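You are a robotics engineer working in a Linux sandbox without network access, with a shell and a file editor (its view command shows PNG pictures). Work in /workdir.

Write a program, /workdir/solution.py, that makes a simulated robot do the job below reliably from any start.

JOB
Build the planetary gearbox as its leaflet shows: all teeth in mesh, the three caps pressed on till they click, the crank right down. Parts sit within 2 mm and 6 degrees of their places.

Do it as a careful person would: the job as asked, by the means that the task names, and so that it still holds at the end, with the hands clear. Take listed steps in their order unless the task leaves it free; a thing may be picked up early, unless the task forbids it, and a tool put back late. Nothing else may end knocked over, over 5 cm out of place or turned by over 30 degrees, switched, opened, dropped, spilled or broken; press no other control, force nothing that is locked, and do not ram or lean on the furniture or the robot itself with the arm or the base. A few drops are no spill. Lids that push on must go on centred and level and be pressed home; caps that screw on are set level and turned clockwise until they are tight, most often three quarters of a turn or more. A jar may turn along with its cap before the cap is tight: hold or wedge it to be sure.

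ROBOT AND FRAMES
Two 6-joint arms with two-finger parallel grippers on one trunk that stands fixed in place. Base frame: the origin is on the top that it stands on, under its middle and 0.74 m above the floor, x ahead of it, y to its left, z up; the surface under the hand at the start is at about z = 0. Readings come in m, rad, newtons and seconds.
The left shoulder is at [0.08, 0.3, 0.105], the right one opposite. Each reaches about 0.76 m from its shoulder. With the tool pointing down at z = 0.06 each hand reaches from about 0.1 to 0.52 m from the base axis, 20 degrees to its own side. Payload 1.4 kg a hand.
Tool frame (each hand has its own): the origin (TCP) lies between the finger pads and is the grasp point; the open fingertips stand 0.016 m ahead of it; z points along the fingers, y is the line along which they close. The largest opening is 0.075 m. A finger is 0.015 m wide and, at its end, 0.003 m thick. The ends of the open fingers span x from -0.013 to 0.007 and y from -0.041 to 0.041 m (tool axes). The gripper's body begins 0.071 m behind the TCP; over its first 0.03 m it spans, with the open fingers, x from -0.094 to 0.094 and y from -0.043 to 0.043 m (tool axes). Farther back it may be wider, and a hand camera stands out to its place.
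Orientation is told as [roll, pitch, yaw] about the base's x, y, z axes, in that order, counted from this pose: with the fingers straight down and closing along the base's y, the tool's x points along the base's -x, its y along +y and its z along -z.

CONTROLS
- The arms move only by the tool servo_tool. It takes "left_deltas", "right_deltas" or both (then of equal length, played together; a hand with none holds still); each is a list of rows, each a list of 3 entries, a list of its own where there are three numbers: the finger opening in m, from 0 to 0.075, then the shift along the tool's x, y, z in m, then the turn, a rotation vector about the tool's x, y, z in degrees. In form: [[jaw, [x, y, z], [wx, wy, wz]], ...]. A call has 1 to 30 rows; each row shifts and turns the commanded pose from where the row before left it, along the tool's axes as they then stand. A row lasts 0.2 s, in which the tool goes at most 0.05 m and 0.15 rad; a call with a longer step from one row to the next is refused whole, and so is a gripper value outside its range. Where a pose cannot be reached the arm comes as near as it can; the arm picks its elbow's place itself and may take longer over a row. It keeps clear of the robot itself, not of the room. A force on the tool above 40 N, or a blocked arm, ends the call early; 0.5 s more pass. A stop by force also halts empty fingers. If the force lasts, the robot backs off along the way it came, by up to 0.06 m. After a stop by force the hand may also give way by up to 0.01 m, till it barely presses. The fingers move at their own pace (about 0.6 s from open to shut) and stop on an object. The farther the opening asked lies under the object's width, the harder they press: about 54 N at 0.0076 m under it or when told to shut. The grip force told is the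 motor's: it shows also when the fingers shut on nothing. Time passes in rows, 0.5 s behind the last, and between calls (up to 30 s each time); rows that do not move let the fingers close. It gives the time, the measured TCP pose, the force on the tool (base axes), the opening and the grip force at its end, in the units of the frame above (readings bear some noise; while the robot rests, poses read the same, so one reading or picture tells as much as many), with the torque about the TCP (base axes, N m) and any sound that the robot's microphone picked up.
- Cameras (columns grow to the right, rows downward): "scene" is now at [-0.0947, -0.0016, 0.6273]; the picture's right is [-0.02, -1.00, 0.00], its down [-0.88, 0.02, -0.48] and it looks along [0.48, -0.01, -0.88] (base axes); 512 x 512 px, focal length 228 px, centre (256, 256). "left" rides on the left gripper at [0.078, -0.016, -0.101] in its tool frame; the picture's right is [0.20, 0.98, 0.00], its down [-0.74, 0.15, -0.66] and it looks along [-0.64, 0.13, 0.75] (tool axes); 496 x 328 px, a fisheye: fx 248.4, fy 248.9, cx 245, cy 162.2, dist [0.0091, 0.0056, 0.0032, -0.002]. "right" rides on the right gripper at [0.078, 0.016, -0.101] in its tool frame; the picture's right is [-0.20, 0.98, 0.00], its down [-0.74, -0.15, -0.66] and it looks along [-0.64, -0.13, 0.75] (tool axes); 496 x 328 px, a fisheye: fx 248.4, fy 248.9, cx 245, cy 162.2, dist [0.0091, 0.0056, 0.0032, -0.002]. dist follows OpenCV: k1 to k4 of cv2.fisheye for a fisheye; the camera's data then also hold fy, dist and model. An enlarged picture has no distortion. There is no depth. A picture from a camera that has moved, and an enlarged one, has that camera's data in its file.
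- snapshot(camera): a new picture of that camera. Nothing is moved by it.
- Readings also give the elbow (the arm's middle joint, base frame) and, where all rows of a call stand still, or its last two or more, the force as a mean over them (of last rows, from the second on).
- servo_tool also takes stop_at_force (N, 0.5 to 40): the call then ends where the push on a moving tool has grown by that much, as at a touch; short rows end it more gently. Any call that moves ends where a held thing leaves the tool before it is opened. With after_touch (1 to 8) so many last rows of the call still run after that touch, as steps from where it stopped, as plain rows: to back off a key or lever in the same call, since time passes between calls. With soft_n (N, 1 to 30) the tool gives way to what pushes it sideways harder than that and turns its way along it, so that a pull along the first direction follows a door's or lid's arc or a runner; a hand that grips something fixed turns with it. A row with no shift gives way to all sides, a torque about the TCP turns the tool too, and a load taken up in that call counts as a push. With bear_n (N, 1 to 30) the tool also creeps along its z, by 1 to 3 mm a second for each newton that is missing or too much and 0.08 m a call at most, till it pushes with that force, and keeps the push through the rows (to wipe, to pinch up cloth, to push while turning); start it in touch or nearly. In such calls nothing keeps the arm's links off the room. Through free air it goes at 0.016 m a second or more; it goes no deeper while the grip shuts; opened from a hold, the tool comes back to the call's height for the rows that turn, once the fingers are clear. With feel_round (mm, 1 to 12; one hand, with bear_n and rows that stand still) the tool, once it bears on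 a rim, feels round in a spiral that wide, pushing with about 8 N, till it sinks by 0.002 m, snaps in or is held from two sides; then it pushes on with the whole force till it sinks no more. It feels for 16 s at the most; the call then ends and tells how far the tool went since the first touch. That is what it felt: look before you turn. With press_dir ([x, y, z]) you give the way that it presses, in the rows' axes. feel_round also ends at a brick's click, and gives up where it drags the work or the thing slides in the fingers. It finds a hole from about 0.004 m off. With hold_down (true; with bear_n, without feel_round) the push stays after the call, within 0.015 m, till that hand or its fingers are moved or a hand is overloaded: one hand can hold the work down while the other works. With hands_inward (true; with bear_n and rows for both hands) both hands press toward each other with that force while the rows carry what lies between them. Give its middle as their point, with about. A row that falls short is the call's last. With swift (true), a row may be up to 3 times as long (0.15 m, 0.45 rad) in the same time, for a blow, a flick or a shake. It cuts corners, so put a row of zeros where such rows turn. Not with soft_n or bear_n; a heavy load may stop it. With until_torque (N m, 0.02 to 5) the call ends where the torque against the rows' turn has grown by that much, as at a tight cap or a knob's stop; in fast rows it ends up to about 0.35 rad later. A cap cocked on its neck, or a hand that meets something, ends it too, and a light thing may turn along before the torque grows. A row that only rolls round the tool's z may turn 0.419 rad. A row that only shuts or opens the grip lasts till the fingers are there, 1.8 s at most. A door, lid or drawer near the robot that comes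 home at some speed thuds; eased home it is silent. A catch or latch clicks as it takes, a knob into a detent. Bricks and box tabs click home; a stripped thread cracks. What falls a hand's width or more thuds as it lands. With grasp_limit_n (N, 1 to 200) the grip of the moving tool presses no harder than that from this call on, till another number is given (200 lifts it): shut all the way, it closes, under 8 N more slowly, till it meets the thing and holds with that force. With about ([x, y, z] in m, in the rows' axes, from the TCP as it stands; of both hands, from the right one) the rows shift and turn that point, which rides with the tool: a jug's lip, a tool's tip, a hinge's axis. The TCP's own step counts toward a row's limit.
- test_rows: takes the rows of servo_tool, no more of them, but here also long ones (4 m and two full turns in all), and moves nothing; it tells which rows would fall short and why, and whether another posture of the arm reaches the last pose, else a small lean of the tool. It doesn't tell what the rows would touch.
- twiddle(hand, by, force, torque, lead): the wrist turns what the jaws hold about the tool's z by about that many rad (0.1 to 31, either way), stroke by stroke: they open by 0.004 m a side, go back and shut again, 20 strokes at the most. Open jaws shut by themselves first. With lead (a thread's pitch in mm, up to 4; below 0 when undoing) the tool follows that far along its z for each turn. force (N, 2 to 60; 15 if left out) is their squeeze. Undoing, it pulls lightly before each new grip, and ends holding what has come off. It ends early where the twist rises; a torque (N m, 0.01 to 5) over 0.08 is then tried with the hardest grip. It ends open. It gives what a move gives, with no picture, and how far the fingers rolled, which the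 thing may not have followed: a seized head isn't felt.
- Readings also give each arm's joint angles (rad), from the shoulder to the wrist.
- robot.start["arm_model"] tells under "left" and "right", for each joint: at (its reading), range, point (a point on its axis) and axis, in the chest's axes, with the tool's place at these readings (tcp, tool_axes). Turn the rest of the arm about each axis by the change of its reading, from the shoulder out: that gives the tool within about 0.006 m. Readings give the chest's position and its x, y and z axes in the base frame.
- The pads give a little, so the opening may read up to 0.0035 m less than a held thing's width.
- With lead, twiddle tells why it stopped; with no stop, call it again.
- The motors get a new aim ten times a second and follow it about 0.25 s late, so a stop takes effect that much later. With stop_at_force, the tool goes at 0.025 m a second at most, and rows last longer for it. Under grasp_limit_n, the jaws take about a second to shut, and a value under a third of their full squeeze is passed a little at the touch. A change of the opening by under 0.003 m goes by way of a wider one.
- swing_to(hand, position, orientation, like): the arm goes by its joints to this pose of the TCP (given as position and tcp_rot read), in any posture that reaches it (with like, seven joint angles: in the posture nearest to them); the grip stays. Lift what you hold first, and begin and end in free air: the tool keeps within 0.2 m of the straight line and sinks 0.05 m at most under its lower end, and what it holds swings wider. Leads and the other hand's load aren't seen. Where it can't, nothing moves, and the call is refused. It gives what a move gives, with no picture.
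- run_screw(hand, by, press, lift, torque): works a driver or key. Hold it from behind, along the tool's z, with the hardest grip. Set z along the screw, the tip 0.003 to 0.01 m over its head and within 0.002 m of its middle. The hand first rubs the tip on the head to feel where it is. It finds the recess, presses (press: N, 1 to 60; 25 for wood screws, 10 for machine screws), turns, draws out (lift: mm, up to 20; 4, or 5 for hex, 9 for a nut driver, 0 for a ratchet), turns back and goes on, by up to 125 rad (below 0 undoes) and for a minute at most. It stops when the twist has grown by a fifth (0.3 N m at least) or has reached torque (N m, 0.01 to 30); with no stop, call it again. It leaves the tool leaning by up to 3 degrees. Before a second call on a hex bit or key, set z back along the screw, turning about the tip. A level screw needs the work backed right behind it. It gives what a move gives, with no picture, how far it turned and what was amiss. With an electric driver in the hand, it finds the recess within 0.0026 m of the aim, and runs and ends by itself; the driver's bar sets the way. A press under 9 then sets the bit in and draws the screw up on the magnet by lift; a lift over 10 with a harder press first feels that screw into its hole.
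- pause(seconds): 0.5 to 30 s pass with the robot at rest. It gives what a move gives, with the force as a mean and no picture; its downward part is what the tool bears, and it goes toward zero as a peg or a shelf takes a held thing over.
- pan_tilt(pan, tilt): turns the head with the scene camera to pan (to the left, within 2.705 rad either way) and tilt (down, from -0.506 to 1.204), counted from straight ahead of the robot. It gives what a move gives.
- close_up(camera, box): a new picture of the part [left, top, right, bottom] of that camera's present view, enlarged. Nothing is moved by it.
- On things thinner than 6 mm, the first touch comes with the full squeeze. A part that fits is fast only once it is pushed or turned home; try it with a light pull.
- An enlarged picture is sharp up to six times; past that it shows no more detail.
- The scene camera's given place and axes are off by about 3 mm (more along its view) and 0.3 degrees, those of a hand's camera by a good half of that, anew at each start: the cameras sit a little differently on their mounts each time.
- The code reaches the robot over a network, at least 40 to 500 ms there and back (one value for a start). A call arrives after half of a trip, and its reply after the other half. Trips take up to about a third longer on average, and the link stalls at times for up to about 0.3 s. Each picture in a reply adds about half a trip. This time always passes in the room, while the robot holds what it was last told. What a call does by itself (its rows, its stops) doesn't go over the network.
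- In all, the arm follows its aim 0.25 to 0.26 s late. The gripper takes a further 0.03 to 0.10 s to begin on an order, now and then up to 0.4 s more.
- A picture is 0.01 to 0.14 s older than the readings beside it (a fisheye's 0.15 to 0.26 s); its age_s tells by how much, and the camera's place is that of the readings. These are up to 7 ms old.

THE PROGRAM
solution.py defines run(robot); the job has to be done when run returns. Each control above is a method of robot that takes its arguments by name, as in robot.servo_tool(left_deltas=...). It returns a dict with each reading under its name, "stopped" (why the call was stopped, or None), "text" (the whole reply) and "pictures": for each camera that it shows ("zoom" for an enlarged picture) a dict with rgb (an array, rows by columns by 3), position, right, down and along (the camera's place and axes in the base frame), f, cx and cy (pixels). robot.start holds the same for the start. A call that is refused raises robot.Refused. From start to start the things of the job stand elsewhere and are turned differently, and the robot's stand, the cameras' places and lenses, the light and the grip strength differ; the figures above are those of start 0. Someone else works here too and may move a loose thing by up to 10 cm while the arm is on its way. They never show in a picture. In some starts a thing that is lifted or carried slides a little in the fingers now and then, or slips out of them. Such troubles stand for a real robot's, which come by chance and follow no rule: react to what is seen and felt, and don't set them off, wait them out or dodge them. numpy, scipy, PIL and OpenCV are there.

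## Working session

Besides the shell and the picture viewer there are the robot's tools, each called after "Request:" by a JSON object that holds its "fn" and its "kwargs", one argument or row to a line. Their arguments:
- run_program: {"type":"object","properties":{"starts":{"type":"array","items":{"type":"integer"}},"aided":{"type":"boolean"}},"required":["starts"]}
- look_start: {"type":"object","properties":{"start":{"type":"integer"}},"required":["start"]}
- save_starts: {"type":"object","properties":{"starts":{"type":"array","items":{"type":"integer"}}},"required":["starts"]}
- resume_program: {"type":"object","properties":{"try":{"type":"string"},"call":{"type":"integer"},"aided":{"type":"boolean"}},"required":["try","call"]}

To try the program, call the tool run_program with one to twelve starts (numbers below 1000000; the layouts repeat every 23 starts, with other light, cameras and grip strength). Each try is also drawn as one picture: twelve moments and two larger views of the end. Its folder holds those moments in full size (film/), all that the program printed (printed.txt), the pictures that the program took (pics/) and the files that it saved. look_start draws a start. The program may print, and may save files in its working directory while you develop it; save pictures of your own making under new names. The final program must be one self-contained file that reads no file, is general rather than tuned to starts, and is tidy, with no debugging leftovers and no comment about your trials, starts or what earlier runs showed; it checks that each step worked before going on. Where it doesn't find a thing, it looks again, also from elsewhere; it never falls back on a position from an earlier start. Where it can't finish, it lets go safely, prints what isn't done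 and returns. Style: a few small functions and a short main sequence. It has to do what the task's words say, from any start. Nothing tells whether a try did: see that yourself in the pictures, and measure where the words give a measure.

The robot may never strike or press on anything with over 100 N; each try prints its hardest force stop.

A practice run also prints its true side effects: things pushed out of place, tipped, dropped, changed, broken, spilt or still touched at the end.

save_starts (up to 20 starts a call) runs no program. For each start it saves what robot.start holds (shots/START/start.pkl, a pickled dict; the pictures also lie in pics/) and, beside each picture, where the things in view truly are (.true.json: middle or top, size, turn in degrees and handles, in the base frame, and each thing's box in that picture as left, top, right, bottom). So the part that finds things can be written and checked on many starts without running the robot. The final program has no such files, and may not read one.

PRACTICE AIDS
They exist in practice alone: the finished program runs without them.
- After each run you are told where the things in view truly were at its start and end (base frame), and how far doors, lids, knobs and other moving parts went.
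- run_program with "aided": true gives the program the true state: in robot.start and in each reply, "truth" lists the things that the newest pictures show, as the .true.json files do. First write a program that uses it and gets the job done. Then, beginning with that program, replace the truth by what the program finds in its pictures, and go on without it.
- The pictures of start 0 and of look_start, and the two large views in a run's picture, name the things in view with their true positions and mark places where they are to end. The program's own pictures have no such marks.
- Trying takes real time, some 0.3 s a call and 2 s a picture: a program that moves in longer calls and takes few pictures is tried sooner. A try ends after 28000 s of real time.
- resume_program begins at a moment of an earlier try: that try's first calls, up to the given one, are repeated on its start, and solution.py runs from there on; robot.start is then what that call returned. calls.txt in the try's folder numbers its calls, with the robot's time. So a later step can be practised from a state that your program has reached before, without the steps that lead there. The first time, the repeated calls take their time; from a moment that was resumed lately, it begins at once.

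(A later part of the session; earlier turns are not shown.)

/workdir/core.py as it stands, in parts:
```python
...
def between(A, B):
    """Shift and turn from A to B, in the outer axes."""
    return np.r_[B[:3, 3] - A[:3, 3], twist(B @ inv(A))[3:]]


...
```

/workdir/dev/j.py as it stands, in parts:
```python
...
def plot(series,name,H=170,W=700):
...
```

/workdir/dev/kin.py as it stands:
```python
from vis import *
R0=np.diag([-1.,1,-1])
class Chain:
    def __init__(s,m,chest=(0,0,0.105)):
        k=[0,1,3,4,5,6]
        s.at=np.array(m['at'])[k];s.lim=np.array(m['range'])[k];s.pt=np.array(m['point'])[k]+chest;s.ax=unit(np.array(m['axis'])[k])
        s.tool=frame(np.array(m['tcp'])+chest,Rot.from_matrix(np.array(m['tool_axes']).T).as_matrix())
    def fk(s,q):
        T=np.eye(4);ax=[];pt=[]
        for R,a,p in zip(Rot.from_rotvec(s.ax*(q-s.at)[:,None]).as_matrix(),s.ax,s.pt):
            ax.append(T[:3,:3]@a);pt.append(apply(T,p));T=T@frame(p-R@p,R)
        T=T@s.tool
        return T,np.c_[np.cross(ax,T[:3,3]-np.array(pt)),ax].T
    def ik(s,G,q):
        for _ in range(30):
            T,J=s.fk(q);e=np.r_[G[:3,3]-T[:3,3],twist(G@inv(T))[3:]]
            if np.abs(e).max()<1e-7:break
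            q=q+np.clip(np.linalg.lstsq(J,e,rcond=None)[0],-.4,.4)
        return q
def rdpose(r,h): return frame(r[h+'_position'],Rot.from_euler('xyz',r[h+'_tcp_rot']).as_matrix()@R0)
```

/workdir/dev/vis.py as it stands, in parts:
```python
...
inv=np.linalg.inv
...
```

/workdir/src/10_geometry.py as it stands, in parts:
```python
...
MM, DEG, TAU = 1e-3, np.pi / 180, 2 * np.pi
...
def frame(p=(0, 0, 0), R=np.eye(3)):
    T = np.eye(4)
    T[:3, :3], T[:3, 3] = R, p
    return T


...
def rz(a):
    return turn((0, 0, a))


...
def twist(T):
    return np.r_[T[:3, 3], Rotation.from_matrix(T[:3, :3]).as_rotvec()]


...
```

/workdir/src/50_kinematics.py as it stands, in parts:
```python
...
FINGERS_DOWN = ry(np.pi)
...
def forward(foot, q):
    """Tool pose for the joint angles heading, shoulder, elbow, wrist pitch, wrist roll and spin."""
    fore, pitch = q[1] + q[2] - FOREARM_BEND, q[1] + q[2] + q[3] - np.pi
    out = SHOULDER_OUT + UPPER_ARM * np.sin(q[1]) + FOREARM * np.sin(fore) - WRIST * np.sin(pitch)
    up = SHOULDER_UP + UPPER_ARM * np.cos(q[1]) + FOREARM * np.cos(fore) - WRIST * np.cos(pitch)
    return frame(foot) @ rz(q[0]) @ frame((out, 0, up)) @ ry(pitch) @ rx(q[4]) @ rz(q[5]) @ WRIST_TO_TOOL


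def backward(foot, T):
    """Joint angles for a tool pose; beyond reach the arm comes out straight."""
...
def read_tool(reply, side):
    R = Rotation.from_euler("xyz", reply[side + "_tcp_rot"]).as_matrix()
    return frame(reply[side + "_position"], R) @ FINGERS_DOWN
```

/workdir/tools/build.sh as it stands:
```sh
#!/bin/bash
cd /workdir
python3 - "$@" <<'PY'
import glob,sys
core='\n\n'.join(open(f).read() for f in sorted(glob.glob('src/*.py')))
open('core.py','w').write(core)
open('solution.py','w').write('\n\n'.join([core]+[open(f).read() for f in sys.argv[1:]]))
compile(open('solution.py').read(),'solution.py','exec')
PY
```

View /workdir/tmp/a.png

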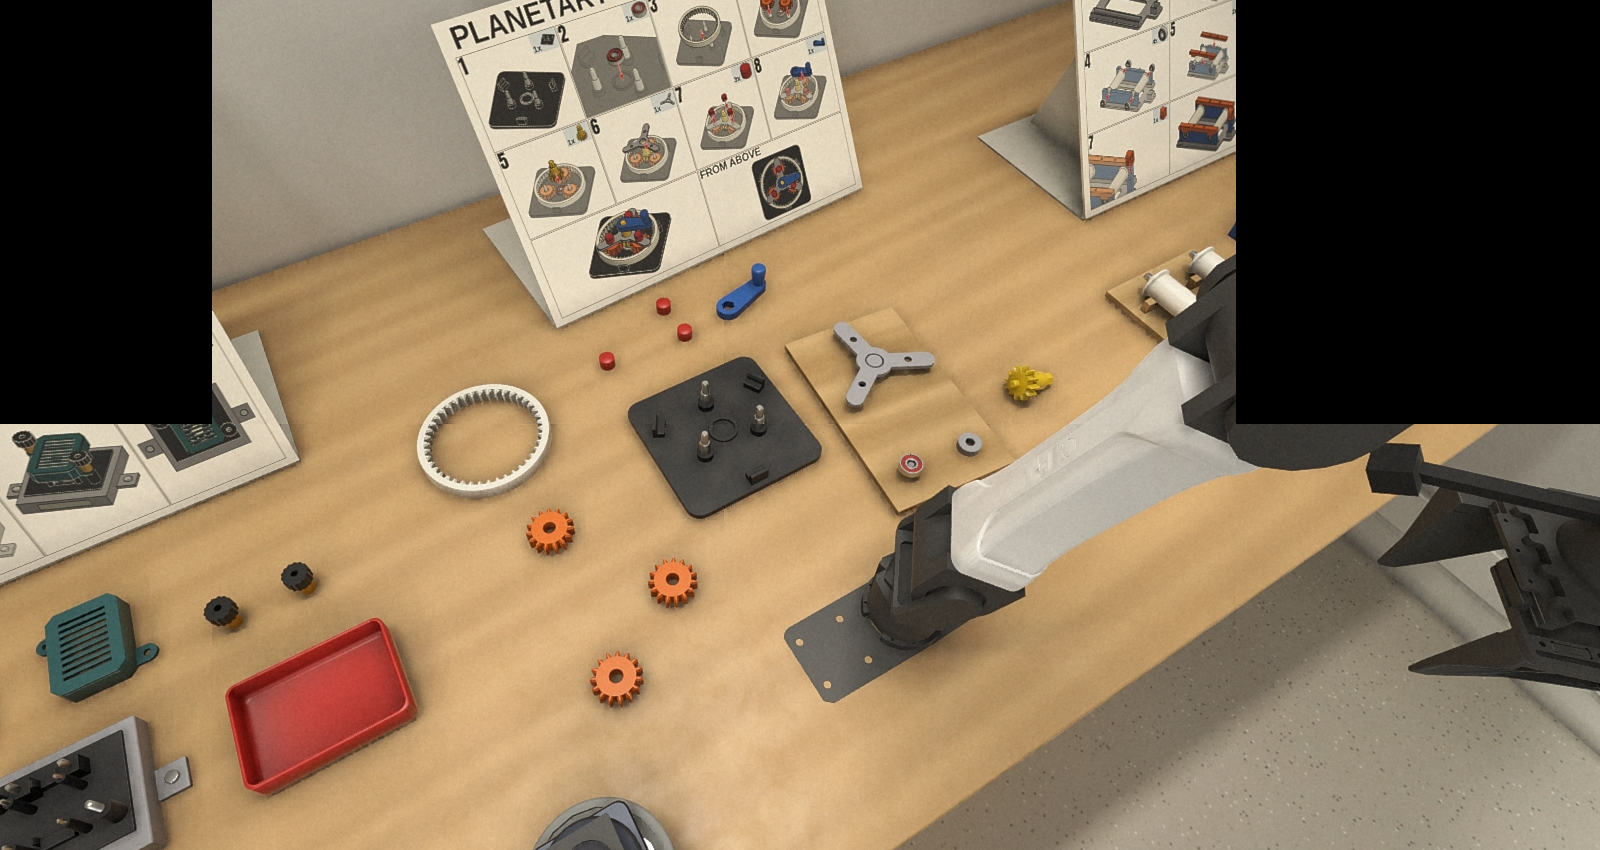

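View /workdir/tmp/b.png

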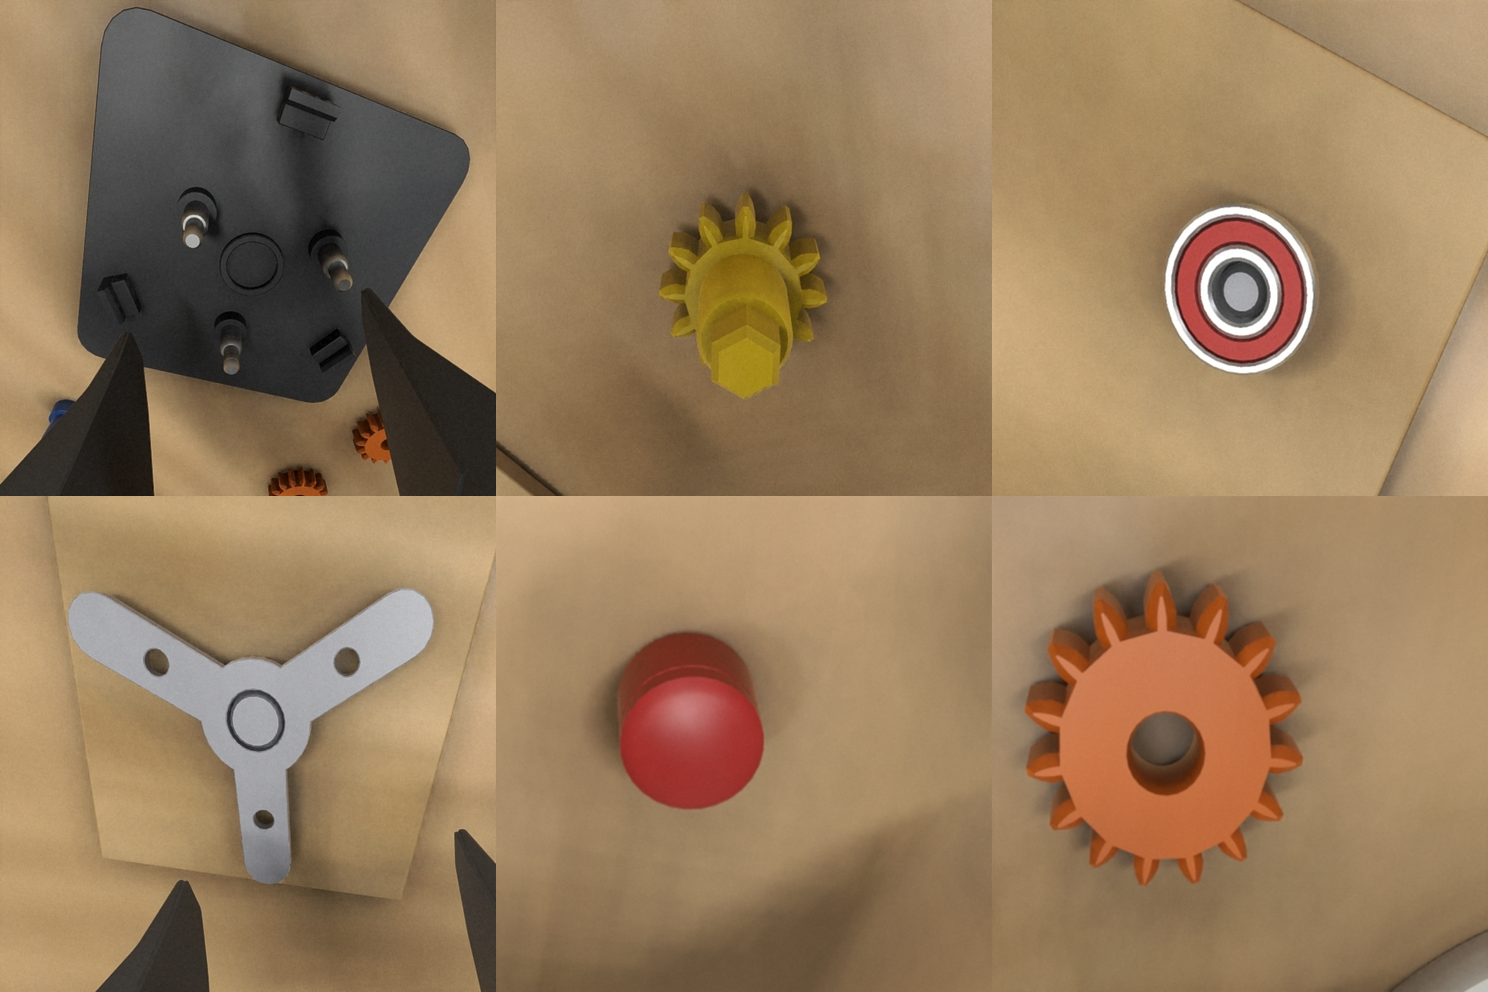

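```bash
cd /workdir && cat dev/armchar.py dev/j.py; cat > dev/char2.py <<'E'
import pickle
def run(robot):
    h='right';foot=np.array([.06,-.3,0])
    st={'aim':backward(foot,read_tool(robot.start,h))};log=[]
    def rec(tag,r):
        log.append((tag,st['aim'].copy(),{k:v for k,v in r.items() if k not in('truth','pictures')}))
    def go(q,tag,hold=2,jaw=0.075):
        n=int(np.abs(q-st['aim']).sum()/0.1)+1
        Ts=[forward(foot,x) for x in np.linspace(st['aim'],q,n+1)];st['aim']=q
        rows=[[jaw,twist(inv(a)@b)[:3].tolist(),(twist(inv(a)@b)[3:]/DEG).tolist()] for a,b in zip(Ts,Ts[1:])]+[[jaw,[0,0,0],[0,0,0]]]*hold
        for i in range(0,len(rows),30):
            r=robot.servo_tool(**{h+'_deltas':rows[i:i+30]})
            if r['stopped'] or 'reach' in r['text']:print(r['text'])
        rec(tag,r)
    for rad,spin in((0.22,0),(0.33,1.2),(0.44,0)):
        q0=backward(foot,frame(foot)@rz(.5)@frame((rad,0,0.095))@rz(spin)@FINGERS_DOWN);q0[3]=min(q0[3],1.45)
        go(q0,'go')
        for s in(1,-1):
            go(q0-s*0.03*np.array([1,1,-1,1,1,1]),'big')
            for k in range(3):rec('wait',robot.pause(seconds=1.5))
            for k in range(1,13):go(q0+s*(-0.03+0.004*k)*np.array([1,1,-1,1,1,1]),'step')
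    q=backward(foot,frame((0.35,-0.2,0.11))@FINGERS_DOWN)
    r=robot.swing_to(hand=h,position=[0.35,-0.2,0.11],orientation=[0,0,0]);st['aim']=q;rec('swing',r);print(r['text'][:700])
    for s in(1,-1,1,-1):go(q+s*0.03*np.array([1,1,-1,1,1,1]),'big')
    pickle.dump(log,open('log.pkl','wb'))
E
tools/build.sh dev/char2.py
```

```text
import sys;sys.path.insert(0,'dev')
from vis import *
from geo_base import base
import pickle
np.set_printoptions(precision=2,suppress=True,linewidth=200,floatmode='fixed',sign=' ')
par=dict(cr=14.1,t=6.4,si=11.45,so=14.45,sz=9.3,pr=33.75,fr=8,fz=13.9,r1=5,z1=27.9,r1b=4.33,z1b=28.9,r2=3.4,z2=41.5,r2b=2.43,z2b=42.9,l0=55.9,l1=62.4,l1b=63.95,l2=67,lw=9,lz=13.9,lz1=17.7,lz2=20)
m=base(**par);m0=base(**par,only=True)
t,am,L=pickle.load(open(sys.argv[1],'rb'))
if 'start5' in sys.argv[1]:t=dict(centre=[0.111,0.078],yaw=-49)
W=frame([*t['centre'][:2],0.0021])@rz(np.radians(t['yaw']))
R0=np.diag([-1.,1,-1]);E=np.eye(4);mount=None
for tag,cam,cmd,pic,r in L:
    v=View(pic);rd=frame(r['right_position'],Rot.from_euler('xyz',r['right_tcp_rot']).as_matrix()@R0)
    if mount is None:mount=inv(rd)@v.pose
    rd2=v.pose@inv(mount)
    T=inv(E@v.pose)@W
    T,s=refine(m0,T,v,reaches=(30,20,10,5));T,s=refine(m,T,v,reaches=(3,2))
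    true=W@inv(T)@inv(mount);E=true@inv(rd2)
    f=lambda X:twist(X)*[1e3,1e3,1e3,57.3,57.3,57.3]
    print(tag[:6].ljust(6),'rd-cmd',f(inv(frame(*cmd))@rd2),'true-rd',f(inv(rd2)@true),'%.2f'%s)
import sys;sys.path.insert(0,'dev')
from kin import *
import pickle
np.set_printoptions(precision=1,suppress=True,linewidth=200)
def plot(series,name,H=170,W=700):
    ims=[]
    for title,ys in series:
        im=np.full((H,W,3),255,np.uint8);lo=min(y.min() for y in ys);hi=max(y.max() for y in ys)+1e-9
        for y,c in zip(ys,((255,0,0),(0,0,255),(0,160,0))):
            p=np.c_[np.linspace(5,W-5,len(y)),H-8-(y-lo)/(hi-lo)*(H-25)]
            cv2.polylines(im,[np.round(p*16).astype(np.int32)],False,c,1,cv2.LINE_AA,4)
        cv2.putText(im,f'{title} {lo:.1f}..{hi:.1f}',(5,12),0,0.45,(0,0,0));im[-1]=0;im[:,-1]=0;ims.append(im)
    save(name,ims)
if __name__=='__main__':
  S=[]
  for f in('runs/005_start5/log.pkl','runs/005_start2/log.pkl'):
    t,am,L=pickle.load(open(f,'rb'));c=Chain(am['right'])
    Q=[];C=[];D=[]
    for tag,cam,cmd,pic,r in L[:65]:
        qr=np.delete(r['right_joint angles'],2);q=c.ik(rdpose(r,'right'),qr);Q.append(q);C.append(c.ik(frame(*cmd),qr));D.append(q-qr)
    print(np.mean(D,0)*1e3,np.std(D,0)*1e3)
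    Q=(np.array(Q)-C[0])[:57]*1e3;C=(np.array(C)-C[0])[:57]*1e3
    S.append([(f'j{j+1}',[C[:,j],Q[:,j]]) for j in range(6)])
  plot([x for p in zip(*S) for x in p],'tmp/a.png')
```

Request:
{"fn": "run_program", "kwargs": {
  "starts": [2,7,8],
  "aided": true
}}

```text
start 2: the program ran to its end; ended at 157 s after 105 calls; force stops 0; side effects: none; picture: runs/009_start2/film.png
truly, at the start (base frame, m): gearbox base middle [0.26, -0.273, 0.023], turned -59.0 degrees; red-sealed bearing middle [0.227, -0.426, 0.022], turned -90.0 degrees; ring gear middle [0.384, -0.021, 0.007], turned -67.0 degrees; planet gear middle [0.185, -0.133, 0.007], turned -76.0 degrees; planet gear middle [0.238, -0.028, 0.007], turned -71.0 degrees; planet gear middle [0.127, -0.003, 0.007], turned 4.0 degrees; sun gear middle [0.282, -0.568, 0.027], turned 57.0 degrees; three-armed carrier middle [0.36, -0.458, 0.022], turned -82.0 degrees; crank middle [0.397, -0.303, 0.017], turned 95.0 degrees; post cap middle [0.443, -0.197, 0.007], turned 124.0 degrees; post cap middle [0.405, -0.211, 0.007], turned 63.0 degrees; post cap middle [0.357, -0.141, 0.007], turned 148.0 degrees; slatted cowl middle [0.36, 0.285, 0.01], turned -90.0 degrees; cooling fan middle [0.345, 0.385, 0.005], turned -90.0 degrees; printhead leaflet middle [0.559, 0.31, 0.133], turned -90.0 degrees; thumb nut middle [0.33, 0.185, 0.015], turned -90.0 degrees
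truly, at the end (base frame, m): gearbox base middle [0.26, -0.273, 0.023], turned -59.0 degrees; red-sealed bearing middle [0.227, -0.426, 0.022], turned -90.0 degrees; ring gear middle [0.384, -0.021, 0.007], turned -67.0 degrees; planet gear middle [0.185, -0.133, 0.007], turned -76.0 degrees; planet gear middle [0.238, -0.028, 0.007], turned -71.0 degrees; planet gear middle [0.127, -0.003, 0.007], turned 4.0 degrees; sun gear middle [0.282, -0.568, 0.027], turned 57.0 degrees; three-armed carrier middle [0.36, -0.458, 0.022], turned -82.0 degrees; crank middle [0.397, -0.303, 0.017], turned 95.0 degrees; post cap middle [0.443, -0.197, 0.007], turned 124.0 degrees; post cap middle [0.405, -0.211, 0.007], turned 63.0 degrees; post cap middle [0.357, -0.141, 0.007], turned 148.0 degrees; slatted cowl middle [0.36, 0.285, 0.01], turned -90.0 degrees; cooling fan middle [0.345, 0.385, 0.005], turned -90.0 degrees; printhead leaflet middle [0.559, 0.31, 0.133], turned -90.0 degrees; thumb nut middle [0.33, 0.185, 0.015], turned -90.0 degrees
time: 150.3
left_position: [0.3982, 0.2953, 0.117]
left_tcp_rot: [-0.007, 0.012, 0.001]
left_wrist_force: [0.1, 0.8, -0.1]
left_torque: [-0.01, 0.02, 0.02]
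left_finger_gap: 0.075
left_finger_force: 0.1
left_joint angles: [0.009, 0.442, 0.0, 1.318, 1.395, 1.564, 0.01]
left_elbow: [0.1929, 0.2989, 0.344]
right_position: [0.3511, -0.1998, 0.1076]
right_tcp_rot: [-0.005, 0.005, 0.012]
right_wrist_force: [2.6, 1.5, 1.5]
right_torque: [-0.06, 0.03, 0.02]
right_finger_gap: 0.075
right_finger_force: 0.1
right_joint angles: [0.295, 0.305, 0.0, 1.541, 1.3, 1.574, 0.283]
right_elbow: [0.1548, -0.2709, 0.3569]
chest position: [-0.0001, 0.0, 0.1051]
chest axes: [[1.0, -0.0001, 0.0], [0.0001, 1.0, 0.0], [

start 7: the program ran to its end; ended at 155 s after 105 calls; force stops 0; side effects: none; picture: runs/009_start7/film.png
truly, at the start (base frame, m): gearbox base middle [0.266, -0.242, 0.023], turned -89.0 degrees; red-sealed bearing middle [0.191, -0.428, 0.022], turned -84.0 degrees; ring gear middle [0.385, -0.048, 0.007], turned 18.0 degrees; planet gear middle [0.152, -0.084, 0.007], turned -161.0 degrees; planet gear middle [0.127, -0.163, 0.007], turned -149.0 degrees; planet gear middle [0.257, -0.047, 0.007], turned -51.0 degrees; sun gear middle [0.257, -0.57, 0.027], turned 35.0 degrees; three-armed carrier middle [0.326, -0.448, 0.022], turned -76.0 degrees; crank middle [0.424, -0.315, 0.017], turned -43.0 degrees; post cap middle [0.445, -0.157, 0.007], turned -106.0 degrees; post cap middle [0.387, -0.236, 0.007], turned 132.0 degrees; post cap middle [0.439, -0.225, 0.007], turned 146.0 degrees; slatted cowl middle [0.36, 0.285, 0.01], turned -90.0 degrees; cooling fan middle [0.345, 0.385, 0.005], turned -90.0 degrees; printhead leaflet middle [0.559, 0.31, 0.133], turned -90.0 degrees; thumb nut middle [0.33, 0.185, 0.015], turned -90.0 degrees
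truly, at the end (base frame, m): gearbox base middle [0.266, -0.242, 0.023], turned -89.0 degrees; red-sealed bearing middle [0.191, -0.428, 0.022], turned -84.0 degrees; ring gear middle [0.385, -0.048, 0.007], turned 18.0 degrees; planet gear middle [0.152, -0.084, 0.007], turned -161.0 degrees; planet gear middle [0.127, -0.163, 0.007], turned -149.0 degrees; planet gear middle [0.257, -0.047, 0.007], turned -51.0 degrees; sun gear middle [0.257, -0.57, 0.027], turned 35.0 degrees; three-armed carrier middle [0.326, -0.448, 0.022], turned -76.0 degrees; crank middle [0.424, -0.315, 0.017], turned -43.0 degrees; post cap middle [0.445, -0.157, 0.007], turned -106.0 degrees; post cap middle [0.387, -0.236, 0.007], turned 132.0 degrees; post cap middle [0.439, -0.225, 0.007], turned 146.0 degrees; slatted cowl middle [0.36, 0.285, 0.01], turned -90.0 degrees; cooling fan middle [0.345, 0.385, 0.005], turned -90.0 degrees; printhead leaflet middle [0.559, 0.31, 0.133], turned -90.0 degrees; thumb nut middle [0.33, 0.185, 0.015], turned -90.0 degrees
time: 148.7
left_position: [0.3964, 0.2948, 0.1129]
left_tcp_rot: [-0.009, 0.019, 0.002]
left_wrist_force: [-0.2, 0.4, 0.6]
left_torque: [-0.02, 0.02, 0.02]
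left_finger_gap: 0.075
left_finger_force: 0.0
left_joint angles: [0.009, 0.442, 0.0, 1.335, 1.384, 1.562, 0.01]
left_elbow: [0.1931, 0.299, 0.3441]
right_position: [0.3506, -0.199, 0.1075]
right_tcp_rot: [-0.007, 0.007, 0.014]
right_wrist_force: [3.2, 1.6, 0.7]
right_torque: [0.0, 0.01, 0.02]
right_finger_gap: 0.075
right_finger_force: 0.0
right_joint angles: [0.297, 0.307, 0.0, 1.541, 1.302, 1.574, 0.283]
right_elbow: [0.1551, -0.2711, 0.3569]
chest position: [0.0001, -0.0001, 0.1049]
chest axes: [[1.0, -0.0001, 0.0], [0.0001, 1.0, 0.0]

start 8: the program ran to its end; ended at 155 s after 105 calls; force stops 0; side effects: none; picture: runs/009_start8/film.png
truly, at the start (base frame, m): gearbox base middle [0.293, -0.231, 0.023], turned 0.0 degrees; red-sealed bearing middle [0.155, -0.449, 0.022], turned -94.0 degrees; ring gear middle [0.398, -0.06, 0.007], turned 28.0 degrees; planet gear middle [0.147, -0.167, 0.007], turned 97.0 degrees; planet gear middle [0.232, -0.098, 0.007], turned 106.0 degrees; planet gear middle [0.147, -0.036, 0.007], turned 63.0 degrees; sun gear middle [0.346, -0.356, 0.027], turned 153.0 degrees; three-armed carrier middle [0.286, -0.489, 0.022], turned -86.0 degrees; crank middle [0.445, -0.37, 0.017], turned -174.0 degrees; post cap middle [0.476, -0.314, 0.007], turned -28.0 degrees; post cap middle [0.451, -0.228, 0.007], turned -69.0 degrees; post cap middle [0.413, -0.295, 0.007], turned 41.0 degrees; slatted cowl middle [0.36, 0.285, 0.01], turned -90.0 degrees; cooling fan middle [0.345, 0.385, 0.005], turned -90.0 degrees; printhead leaflet middle [0.559, 0.31, 0.133], turned -90.0 degrees; thumb nut middle [0.33, 0.185, 0.015], turned -90.0 degrees
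truly, at the end (base frame, m): gearbox base middle [0.293, -0.231, 0.023], turned 0.0 degrees; red-sealed bearing middle [0.155, -0.449, 0.022], turned -94.0 degrees; ring gear middle [0.398, -0.06, 0.007], turned 28.0 degrees; planet gear middle [0.147, -0.167, 0.007], turned 97.0 degrees; planet gear middle [0.232, -0.098, 0.007], turned 106.0 degrees; planet gear middle [0.147, -0.036, 0.007], turned 63.0 degrees; sun gear middle [0.346, -0.356, 0.027], turned 153.0 degrees; three-armed carrier middle [0.286, -0.489, 0.022], turned -86.0 degrees; crank middle [0.445, -0.37, 0.017], turned -174.0 degrees; post cap middle [0.476, -0.314, 0.007], turned -28.0 degrees; post cap middle [0.451, -0.228, 0.007], turned -69.0 degrees; post cap middle [0.413, -0.295, 0.007], turned 41.0 degrees; slatted cowl middle [0.36, 0.285, 0.01], turned -90.0 degrees; cooling fan middle [0.345, 0.385, 0.005], turned -90.0 degrees; printhead leaflet middle [0.559, 0.31, 0.133], turned -90.0 degrees; thumb nut middle [0.33, 0.185, 0.015], turned -90.0 degrees
time: 148.7
left_position: [0.3974, 0.2946, 0.1124]
left_tcp_rot: [-0.009, 0.014, 0.001]
left_wrist_force: [0.6, -0.8, 0.1]
left_torque: [-0.03, 0.0, -0.02]
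left_finger_gap: 0.075
left_finger_force: 0.1
left_joint angles: [0.01, 0.442, 0.0, 1.337, 1.379, 1.562, 0.012]
left_elbow: [0.1929, 0.2989, 0.344]
right_position: [0.3502, -0.1998, 0.1073]
right_tcp_rot: [-0.01, 0.012, 0.012]
right_wrist_force: [3.0, 0.7, 0.4]
right_torque: [0.0, 0.05, 0.02]
right_finger_gap: 0.075
right_finger_force: 0.1
right_joint angles: [0.297, 0.311, 0.0, 1.539, 1.307, 1.578, 0.283]
right_elbow: [0.1561, -0.2711, 0.356]
chest position: [0.0001, -0.0, 0.1049]
chest axes: [[1.0, -0.0001, 0.0], [0.0001, 1.0, 0.0], [0
```

```bash
cd /workdir && cat > dev/char2a.py <<'E'
import sys;sys.path[:0]=['.','dev']
from j import plot
from core import *
import pickle
np.set_printoptions(precision=2,suppress=True,linewidth=200)
foot=np.array([.06,-.3,0])
def jacobian(q):
    return np.array([between(forward(foot,q),forward(foot,q+d))/1e-5 for d in np.eye(6)*1e-5]).T
S=[[] for j in range(6)]
for s in(2,7,8):
    L=pickle.load(open(f'runs/009_start{s}/log.pkl','rb'))
    C=np.array([l[1] for l in L]);Q=np.array([backward(foot,read_tool(l[2],'right')) for l in L])
    tau=np.array([-jacobian(q).T@np.r_[l[2]['right_wrist_force'],l[2]['right_torque']] for q,l in zip(Q,L)])
    fits=[np.polyfit((C-Q)[:-5,j],tau[:-5,j],1) for j in range(6)]
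    print('K',np.array(fits)[:,0],'off',np.array(fits)[:,1],'res',np.array([np.std(np.polyval(fits[j],(C-Q)[:,j])-tau[:,j]) for j in range(6)]))
    print('swing res mrad',np.array([np.mean((np.polyval(fits[j],(C-Q)[:,j])-tau[:,j])[-5:])/fits[j][0] for j in range(6)])*1e3)
    for j in range(6):S[j].append((C-Q)[:,j]*1e3)
plot([(f'j{j+1} c-q',S[j]) for j in range(6)],'tmp/a.png',230,750)
E
python3 dev/char2a.py
```

```text
K [32.87  4.77 -1.1   0.62  9.75  2.41] off [-0.    0.02  0.06  0.05 -0.01 -0.01] res [0.22 0.29 0.46 0.33 0.09 0.05]
swing res mrad [   2.46    0.87  103.1  -173.57    1.34  -13.87]
K [30.55 -0.05  0.99 -2.18  9.06  4.77] off [-0.01 -0.02  0.01  0.02 -0.01 -0.01] res [0.18 0.24 0.43 0.31 0.08 0.05]
swing res mrad [  -1.37 -913.5  -125.77   71.99   -0.72    0.04]
K [22.63  0.36  0.6  -1.91  7.42  2.92] off [ 0.04 -0.05 -0.04  0.02  0.01 -0.01] res [0.19 0.21 0.44 0.31 0.08 0.05]
swing res mrad [   1.62 -129.67 -190.47   26.5     2.62   -5.55]
```

View /workdir/tmp/a.png

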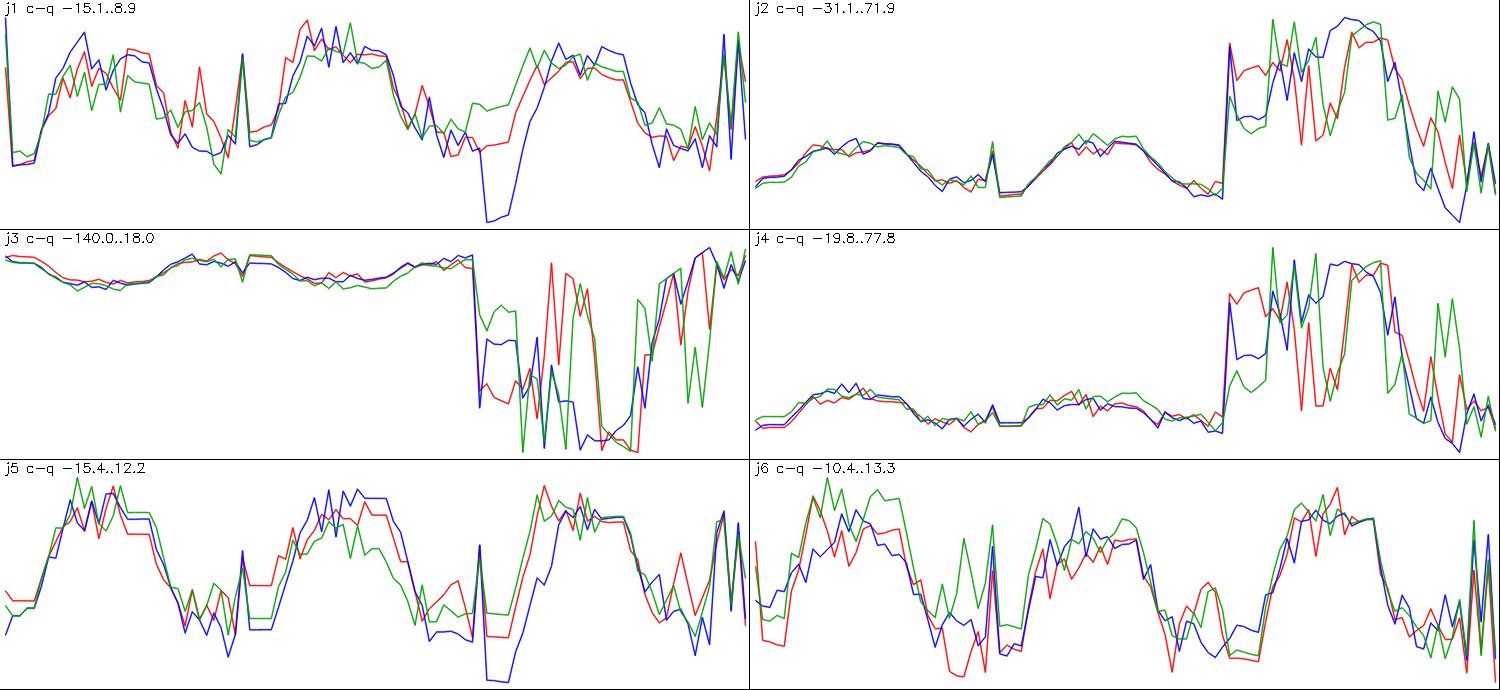

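```bash
cd /workdir && cat > dev/char2a.py <<'E'
import sys;sys.path[:0]=['.','dev']
from j import plot
from core import *
import pickle
np.set_printoptions(precision=2,suppress=True,linewidth=200)
foot=np.array([.06,-.3,0])
def jacobian(q):
    return np.array([between(forward(foot,q),forward(foot,q+d))/1e-5 for d in np.eye(6)*1e-5]).T
S=[[] for j in range(6)]
for s in(2,7,8):
    L=pickle.load(open(f'runs/009_start{s}/log.pkl','rb'))
    if s==2:print(L[40][1].tolist(),L[40][2]['right_joint angles'],L[40][2]['right_position'],L[40][2]['right_tcp_rot'],list(L[40][2]))
    C=np.array([l[1] for l in L]);Q0=np.array([backward(foot,read_tool(l[2],'right')) for l in L])
    R=np.array([np.delete(l[2]['right_joint angles'],2) for l in L])
    f=np.array([np.polyfit(R[:66,j],Q0[:66,j],1) for j in range(6)]);sg=np.sign(f[:,0])
    Q=(R-[0,0,0,0,np.pi/2,0])*sg;print(sg,'diff',(Q0-Q)[:66].mean(0)*1e3,(Q0-Q)[:66].std(0)*1e3)
    D=np.array([between(forward(foot,q),read_tool(l[2],'right')) for q,l in zip(Q,L)]);print('cart',D.mean(0)*1e3,D.std(0)*1e3)
    tau=np.array([-jacobian(q).T@np.r_[l[2]['right_wrist_force'],l[2]['right_torque']] for q,l in zip(Q,L)])
    fits=[np.polyfit((C-Q)[:66,j],tau[:66,j],1) for j in range(6)]
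    print('K',np.array(fits)[:,0],'off',np.array(fits)[:,1],'res',np.array([np.std((np.polyval(fits[j],(C-Q)[:,j])-tau[:,j])[:66]) for j in range(6)]))
    for j in range(6):S[j].append((C-Q)[:,j]*1e3)
plot([(f'j{j+1} c-q',S[j]) for j in range(6)],'tmp/a.png',230,750)
print(C[66:72,2],Q[66:72,2])
E
python3 dev/char2a.py
```

```text
[0.5999938186464255, 0.27848313248873324, 1.6217596316683647, 1.2233498894326953, -0.018, 1.0640061813535744] [0.597, 0.284, 0.0, 1.621, 1.222, 1.595, -1.059] [0.354, -0.1515, 0.0951] [-0.023, 0.014, 1.655] ['stopped', 'text', 'time', 'left_position', 'left_tcp_rot', 'left_wrist_force', 'left_mean force', 'left_torque', 'left_finger_gap', 'left_finger_force', 'left_joint angles', 'left_elbow', 'right_position', 'right_tcp_rot', 'right_wrist_force', 'right_mean force', 'right_torque', 'right_finger_gap', 'right_finger_force', 'right_joint angles', 'right_elbow', "right joints allow a turn about the tool's z of", 'chest position', 'chest axes', 'head pan, tilt']
[ 1.  1.  1.  1. -1. -1.] diff [ 0.01  0.17  0.81 -0.57 -0.06 -0.11] [0.78 0.8  0.98 1.14 0.69 0.87]
cart [-0.01 -0.03 -0.22 -0.21  0.18 -0.01] [0.22 0.26 0.26 0.95 1.01 0.95]
K [ 22.09 -12.53  50.1  -38.91   8.49   3.77] off [-0.01 -0.04 -0.03  0.01 -0.01 -0.01] res [0.16 0.14 0.3  0.23 0.09 0.05]
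[ 1.  1.  1.  1. -1. -1.] diff [ 0.13  0.04  1.12 -1.31  0.09  0.05] [0.77 0.81 1.16 1.02 0.93 0.97]
cart [ 0.02  0.07 -0.28  0.18 -0.02  0.18] [0.24 0.25 0.27 0.91 1.13 1.07]
K [ 24.25 -11.47  54.62 -38.15   8.17   6.63] off [-0.   -0.04 -0.05 -0.06 -0.01 -0.01] res [0.15 0.13 0.24 0.23 0.09 0.04]
[ 1.  1.  1.  1. -1. -1.] diff [ 0.12  0.02  0.92 -1.21  0.14 -0.08] [0.93 0.97 1.04 0.92 0.79 1.07]
cart [ 0.03  0.07 -0.28  0.11 -0.05  0.01] [0.25 0.25 0.27 0.91 1.07 1.03]
K [ 18.52 -11.16  45.61 -41.61   6.03   4.65] off [ 0.04 -0.08 -0.02 -0.    0.01 -0.02] res [0.15 0.14 0.26 0.21 0.08 0.05]
[0.24 0.27 0.27 0.27 0.27 0.27] [0.28 0.29 0.29 0.29 0.29 0.31]
```

View /workdir/tmp/a.png

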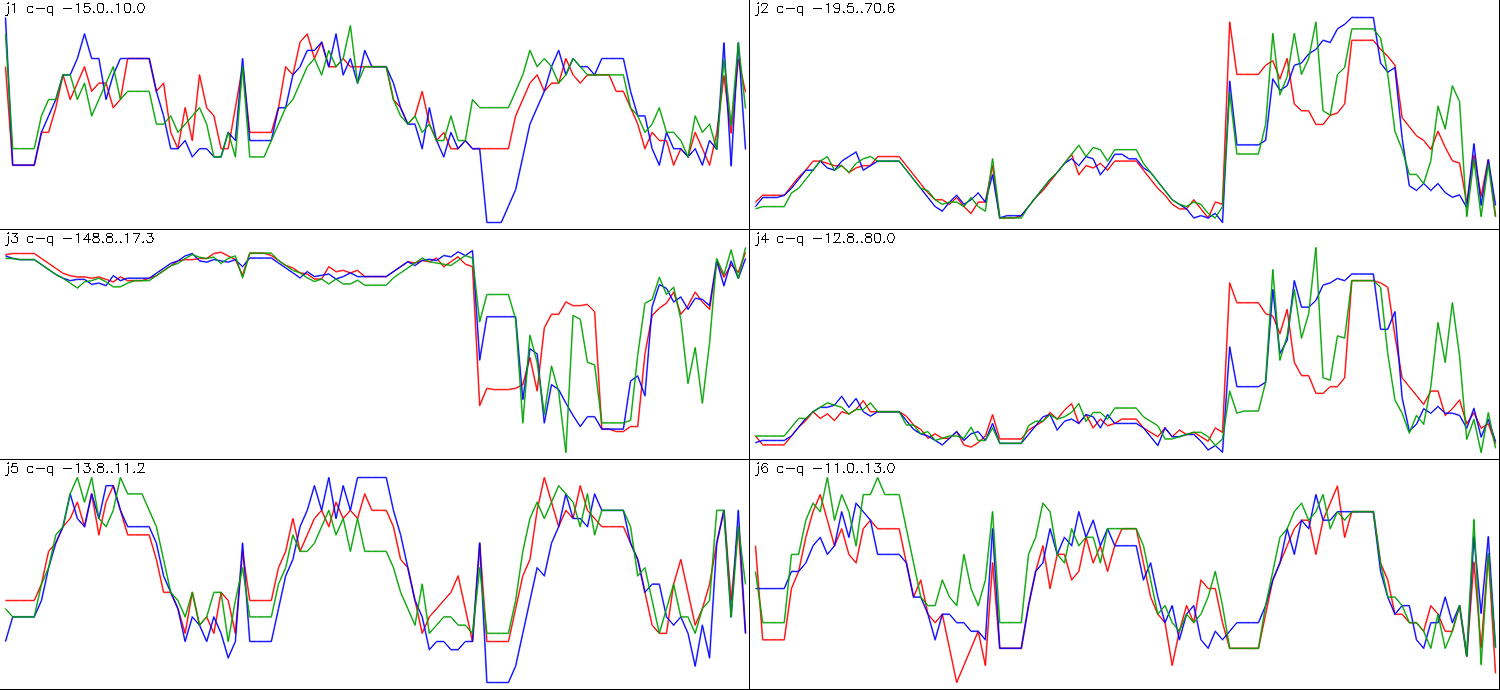

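```bash
cd /workdir && python3 - <<'E'
import sys;sys.path[:0]=['.','dev']
from core import *
import pickle
np.set_printoptions(precision=2,suppress=True,linewidth=220)
for s in(2,8):
    L=pickle.load(open(f'runs/009_start{s}/log.pkl','rb'))
    R=np.array([np.delete(l[2]['right_joint angles'],2) for l in L])
    d=np.round(np.diff(R,axis=0)*1e3).astype(int)
    for j in range(6):print(j+1,*[''.join('%x'%min(15,abs(x)) for x in d[a:a+12,j]) for a in(4,20,37,53)])
print(L[40][2]["right joints allow a turn about the tool's z of"])
E
```

```text
1 041072273473 052290c03049 115037274354 032570252453
2 001045547234 000014270194 0010000d0527 0001024800b3
3 000023435228 200034340377 0020304e0526 0005251b00a6
4 001072705209 202062472367 0220701d0a07 0228072522a2
5 203232709027 104219052930 020822361635 203006555600
6 220127727503 006035006660 101904730727 002318729340
1 024147282228 045255520471 22322361630b 023525247149
2 220002a27023 000302542802 100010009059 200002363029
3 000100956104 000201653902 200201608047 200007555006
4 004122557241 240505543924 42416320c047 022245554207
5 020302719520 200327057429 020643227280 212292554343
6 440250916824 00034723a027 420595063470 200523635670
[3.316, -0.873]
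```

```bash
cd /workdir && cat > dev/char3.py <<'E'
import pickle
def run(robot):
    h='right';foot=np.array([.06,-.3,0])
    st={'aim':backward(foot,read_tool(robot.start,h))};log=[]
    def play(qs,tag,jaw=0.075):
        Ts=[forward(foot,x) for x in [st['aim'],*qs]];st['aim']=qs[-1]
        rows=[[jaw,twist(inv(a)@b)[:3].tolist(),(twist(inv(a)@b)[3:]/DEG).tolist()] for a,b in zip(Ts,Ts[1:])]
        r=robot.servo_tool(**{h+'_deltas':rows})
        if r['stopped'] or 'reach' in r['text']:print(r['text'])
        q=(np.delete(r['right_joint angles'],2)-[0,0,0,0,np.pi/2,0])*[1,1,1,1,-1,-1]
        log.append((tag,qs[-1].copy(),q));return q
    q0=backward(foot,frame((0.35,-0.2,0.09))@FINGERS_DOWN)
    robot.swing_to(hand=h,position=[0.35,-0.2,0.09],orientation=[0,0,0]);st['aim']=q0
    d=np.array([6,13,12,8,8,8])*1e-3
    for k in range(8):play([q0-3*d,q0-3*d,q0-1.5*d,q0,q0],'A')
    for k in range(20):q=q0+k*1e-3;play([q-3*d,q-3*d,q-1.5*d,q,q],'B')
    for k in range(20):q=q0+k*1e-3;play([q-4*d,q-4*d,q,q],'B2')
    for k in range(20):q=q0+k*1e-3;q=play([q+a*d for a in(3,-2.6,2.3,-2,1.8,-1.6,1.4,-1.2,1,-.7,0)],'D')
    q=play([q],'x')
    for s in(1,-1):
      for a in np.arange(1,2.6,0.1):q=play([q,q+s*a*d,q],'C%d'%s)
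    pickle.dump(log,open('log.pkl','wb'))
E
tools/build.sh dev/char3.py
```

```text
(no output)
```

Request:
{"fn": "run_program", "kwargs": {
  "starts": [2,8],
  "aided": true
}}

```text
start 2: the program crashed; ended at 45 s after 30 calls; force stops 0; side effects: none; picture: runs/010_start2/film.png
truly, at the start (base frame, m): gearbox base middle [0.26, -0.273, 0.023], turned -59.0 degrees; red-sealed bearing middle [0.227, -0.426, 0.022], turned -90.0 degrees; ring gear middle [0.384, -0.021, 0.007], turned -67.0 degrees; planet gear middle [0.185, -0.133, 0.007], turned -76.0 degrees; planet gear middle [0.238, -0.028, 0.007], turned -71.0 degrees; planet gear middle [0.127, -0.003, 0.007], turned 4.0 degrees; sun gear middle [0.282, -0.568, 0.027], turned 57.0 degrees; three-armed carrier middle [0.36, -0.458, 0.022], turned -82.0 degrees; crank middle [0.397, -0.303, 0.017], turned 95.0 degrees; post cap middle [0.443, -0.197, 0.007], turned 124.0 degrees; post cap middle [0.405, -0.211, 0.007], turned 63.0 degrees; post cap middle [0.357, -0.141, 0.007], turned 148.0 degrees; slatted cowl middle [0.36, 0.285, 0.01], turned -90.0 degrees; cooling fan middle [0.345, 0.385, 0.005], turned -90.0 degrees; printhead leaflet middle [0.559, 0.31, 0.133], turned -90.0 degrees; thumb nut middle [0.33, 0.185, 0.015], turned -90.0 degrees
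truly, at the end (base frame, m): gearbox base middle [0.26, -0.273, 0.023], turned -59.0 degrees; red-sealed bearing middle [0.227, -0.426, 0.022], turned -90.0 degrees; ring gear middle [0.384, -0.021, 0.007], turned -67.0 degrees; planet gear middle [0.185, -0.133, 0.007], turned -76.0 degrees; planet gear middle [0.238, -0.028, 0.007], turned -71.0 degrees; planet gear middle [0.127, -0.003, 0.007], turned 4.0 degrees; sun gear middle [0.282, -0.568, 0.027], turned 57.0 degrees; three-armed carrier middle [0.36, -0.458, 0.022], turned -82.0 degrees; crank middle [0.397, -0.303, 0.017], turned 95.0 degrees; post cap middle [0.443, -0.197, 0.007], turned 124.0 degrees; post cap middle [0.405, -0.211, 0.007], turned 63.0 degrees; post cap middle [0.357, -0.141, 0.007], turned 148.0 degrees; slatted cowl middle [0.36, 0.285, 0.01], turned -90.0 degrees; cooling fan middle [0.345, 0.385, 0.005], turned -90.0 degrees; printhead leaflet middle [0.559, 0.31, 0.133], turned -90.0 degrees; thumb nut middle [0.33, 0.185, 0.015], turned -90.0 degrees
Traceback (most recent call last):
  File "solution.py", line 133, in run
    for k in range(20):q=q0+k*1e-3;play([q-4*d,q-4*d,q,q],'B2')
                                   ~~~~^^^^^^^^^^^^^^^^^^^^^^^^
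  File "solution.py", line 124, in play
    r=robot.servo_tool(**{h+'_deltas':rows})
Refused: row 1 steps farther than a row can; nothing moved

start 8: the program crashed; ended at 45 s after 30 calls; force stops 0; side effects: none; picture: runs/010_start8/film.png
truly, at the start (base frame, m): gearbox base middle [0.293, -0.231, 0.023], turned 0.0 degrees; red-sealed bearing middle [0.155, -0.449, 0.022], turned -94.0 degrees; ring gear middle [0.398, -0.06, 0.007], turned 28.0 degrees; planet gear middle [0.147, -0.167, 0.007], turned 97.0 degrees; planet gear middle [0.232, -0.098, 0.007], turned 106.0 degrees; planet gear middle [0.147, -0.036, 0.007], turned 63.0 degrees; sun gear middle [0.346, -0.356, 0.027], turned 153.0 degrees; three-armed carrier middle [0.286, -0.489, 0.022], turned -86.0 degrees; crank middle [0.445, -0.37, 0.017], turned -174.0 degrees; post cap middle [0.476, -0.314, 0.007], turned -28.0 degrees; post cap middle [0.451, -0.228, 0.007], turned -69.0 degrees; post cap middle [0.413, -0.295, 0.007], turned 41.0 degrees; slatted cowl middle [0.36, 0.285, 0.01], turned -90.0 degrees; cooling fan middle [0.345, 0.385, 0.005], turned -90.0 degrees; printhead leaflet middle [0.559, 0.31, 0.133], turned -90.0 degrees; thumb nut middle [0.33, 0.185, 0.015], turned -90.0 degrees
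truly, at the end (base frame, m): gearbox base middle [0.293, -0.231, 0.023], turned 0.0 degrees; red-sealed bearing middle [0.155, -0.449, 0.022], turned -94.0 degrees; ring gear middle [0.398, -0.06, 0.007], turned 28.0 degrees; planet gear middle [0.147, -0.167, 0.007], turned 97.0 degrees; planet gear middle [0.232, -0.098, 0.007], turned 106.0 degrees; planet gear middle [0.147, -0.036, 0.007], turned 63.0 degrees; sun gear middle [0.346, -0.356, 0.027], turned 153.0 degrees; three-armed carrier middle [0.286, -0.489, 0.022], turned -86.0 degrees; crank middle [0.445, -0.37, 0.017], turned -174.0 degrees; post cap middle [0.451, -0.228, 0.007], turned -69.0 degrees; slatted cowl middle [0.36, 0.285, 0.01], turned -90.0 degrees; cooling fan middle [0.345, 0.385, 0.005], turned -90.0 degrees; printhead leaflet middle [0.559, 0.31, 0.133], turned -90.0 degrees; thumb nut middle [0.33, 0.185, 0.015], turned -90.0 degrees; thumb nut middle [0.33, 0.125, 0.015], turned -90.0 degrees; hotend clamp middle [0.34, 0.47, 0.007], turned -90.0 degrees
Traceback (most recent call last):
  File "solution.py", line 133, in run
    for k in range(20):q=q0+k*1e-3;play([q-4*d,q-4*d,q,q],'B2')
                                   ~~~~^^^^^^^^^^^^^^^^^^^^^^^^
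  File "solution.py", line 124, in play
    r=robot.servo_tool(**{h+'_deltas':rows})
Refused: row 1 steps farther than a row can; nothing moved
```

```bash
cd /workdir && python3 - <<'E'
import pickle,numpy as np
for s in(2,8):
    L=pickle.load(open(f'runs/010_start{s}/log.pkl','rb'))
    for tag in('A','B','B2','D','C1','C-1'):
        i=[k for k,l in enumerate(L) if l[0]==tag]
        X=np.array([L[k][1]-L[k][2] for k in i])*1e3
        if tag[0]=='C':
            print(tag)
            for j in range(6):print('  ',' '.join('%d'%round(-x*int(tag[1:])) for x in X[:,j]))
        else:print(tag,X.mean(0).round(1),X.std(0).round(1))
E
```

```text
Traceback (most recent call last):
  File "<stdin>", line 3, in <module>
FileNotFoundError: [Errno 2] No such file or directory: 'runs/010_start2/log.pkl'
```

```bash
cd /workdir && sed -i 's/d=np.array(\[6,13,12,8,8,8\])/d=np.array([6,13,-12,8,8,8])/' dev/char3.py && tools/build.sh dev/char3.py
```

```text
(no output)
```

Request:
{"fn": "run_program", "kwargs": {
  "starts": [2],
  "aided": true
}}

```text
start 2: the program ran to its end; ended at 167 s after 102 calls; force stops 0; side effects: none; picture: runs/011_start2/film.png
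truly, at the start (base frame, m): gearbox base middle [0.26, -0.273, 0.023], turned -59.0 degrees; red-sealed bearing middle [0.227, -0.426, 0.022], turned -90.0 degrees; ring gear middle [0.384, -0.021, 0.007], turned -67.0 degrees; planet gear middle [0.185, -0.133, 0.007], turned -76.0 degrees; planet gear middle [0.238, -0.028, 0.007], turned -71.0 degrees; planet gear middle [0.127, -0.003, 0.007], turned 4.0 degrees; sun gear middle [0.282, -0.568, 0.027], turned 57.0 degrees; three-armed carrier middle [0.36, -0.458, 0.022], turned -82.0 degrees; crank middle [0.397, -0.303, 0.017], turned 95.0 degrees; post cap middle [0.443, -0.197, 0.007], turned 124.0 degrees; post cap middle [0.405, -0.211, 0.007], turned 63.0 degrees; post cap middle [0.357, -0.141, 0.007], turned 148.0 degrees; slatted cowl middle [0.36, 0.285, 0.01], turned -90.0 degrees; cooling fan middle [0.345, 0.385, 0.005], turned -90.0 degrees; printhead leaflet middle [0.559, 0.31, 0.133], turned -90.0 degrees; thumb nut middle [0.33, 0.185, 0.015], turned -90.0 degrees
truly, at the end (base frame, m): gearbox base middle [0.26, -0.273, 0.023], turned -59.0 degrees; red-sealed bearing middle [0.227, -0.426, 0.022], turned -90.0 degrees; ring gear middle [0.384, -0.021, 0.007], turned -67.0 degrees; planet gear middle [0.185, -0.133, 0.007], turned -76.0 degrees; planet gear middle [0.238, -0.028, 0.007], turned -71.0 degrees; planet gear middle [0.127, -0.003, 0.007], turned 4.0 degrees; sun gear middle [0.282, -0.568, 0.027], turned 57.0 degrees; three-armed carrier middle [0.36, -0.458, 0.022], turned -82.0 degrees; crank middle [0.397, -0.303, 0.017], turned 95.0 degrees; post cap middle [0.443, -0.197, 0.007], turned 124.0 degrees; post cap middle [0.405, -0.211, 0.007], turned 63.0 degrees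; post cap middle [0.357, -0.141, 0.007], turned 148.0 degrees; slatted cowl middle [0.36, 0.285, 0.01], turned -90.0 degrees; cooling fan middle [0.345, 0.385, 0.005], turned -90.0 degrees; printhead leaflet middle [0.559, 0.31, 0.133], turned -90.0 degrees; thumb nut middle [0.33, 0.185, 0.015], turned -90.0 degrees
```

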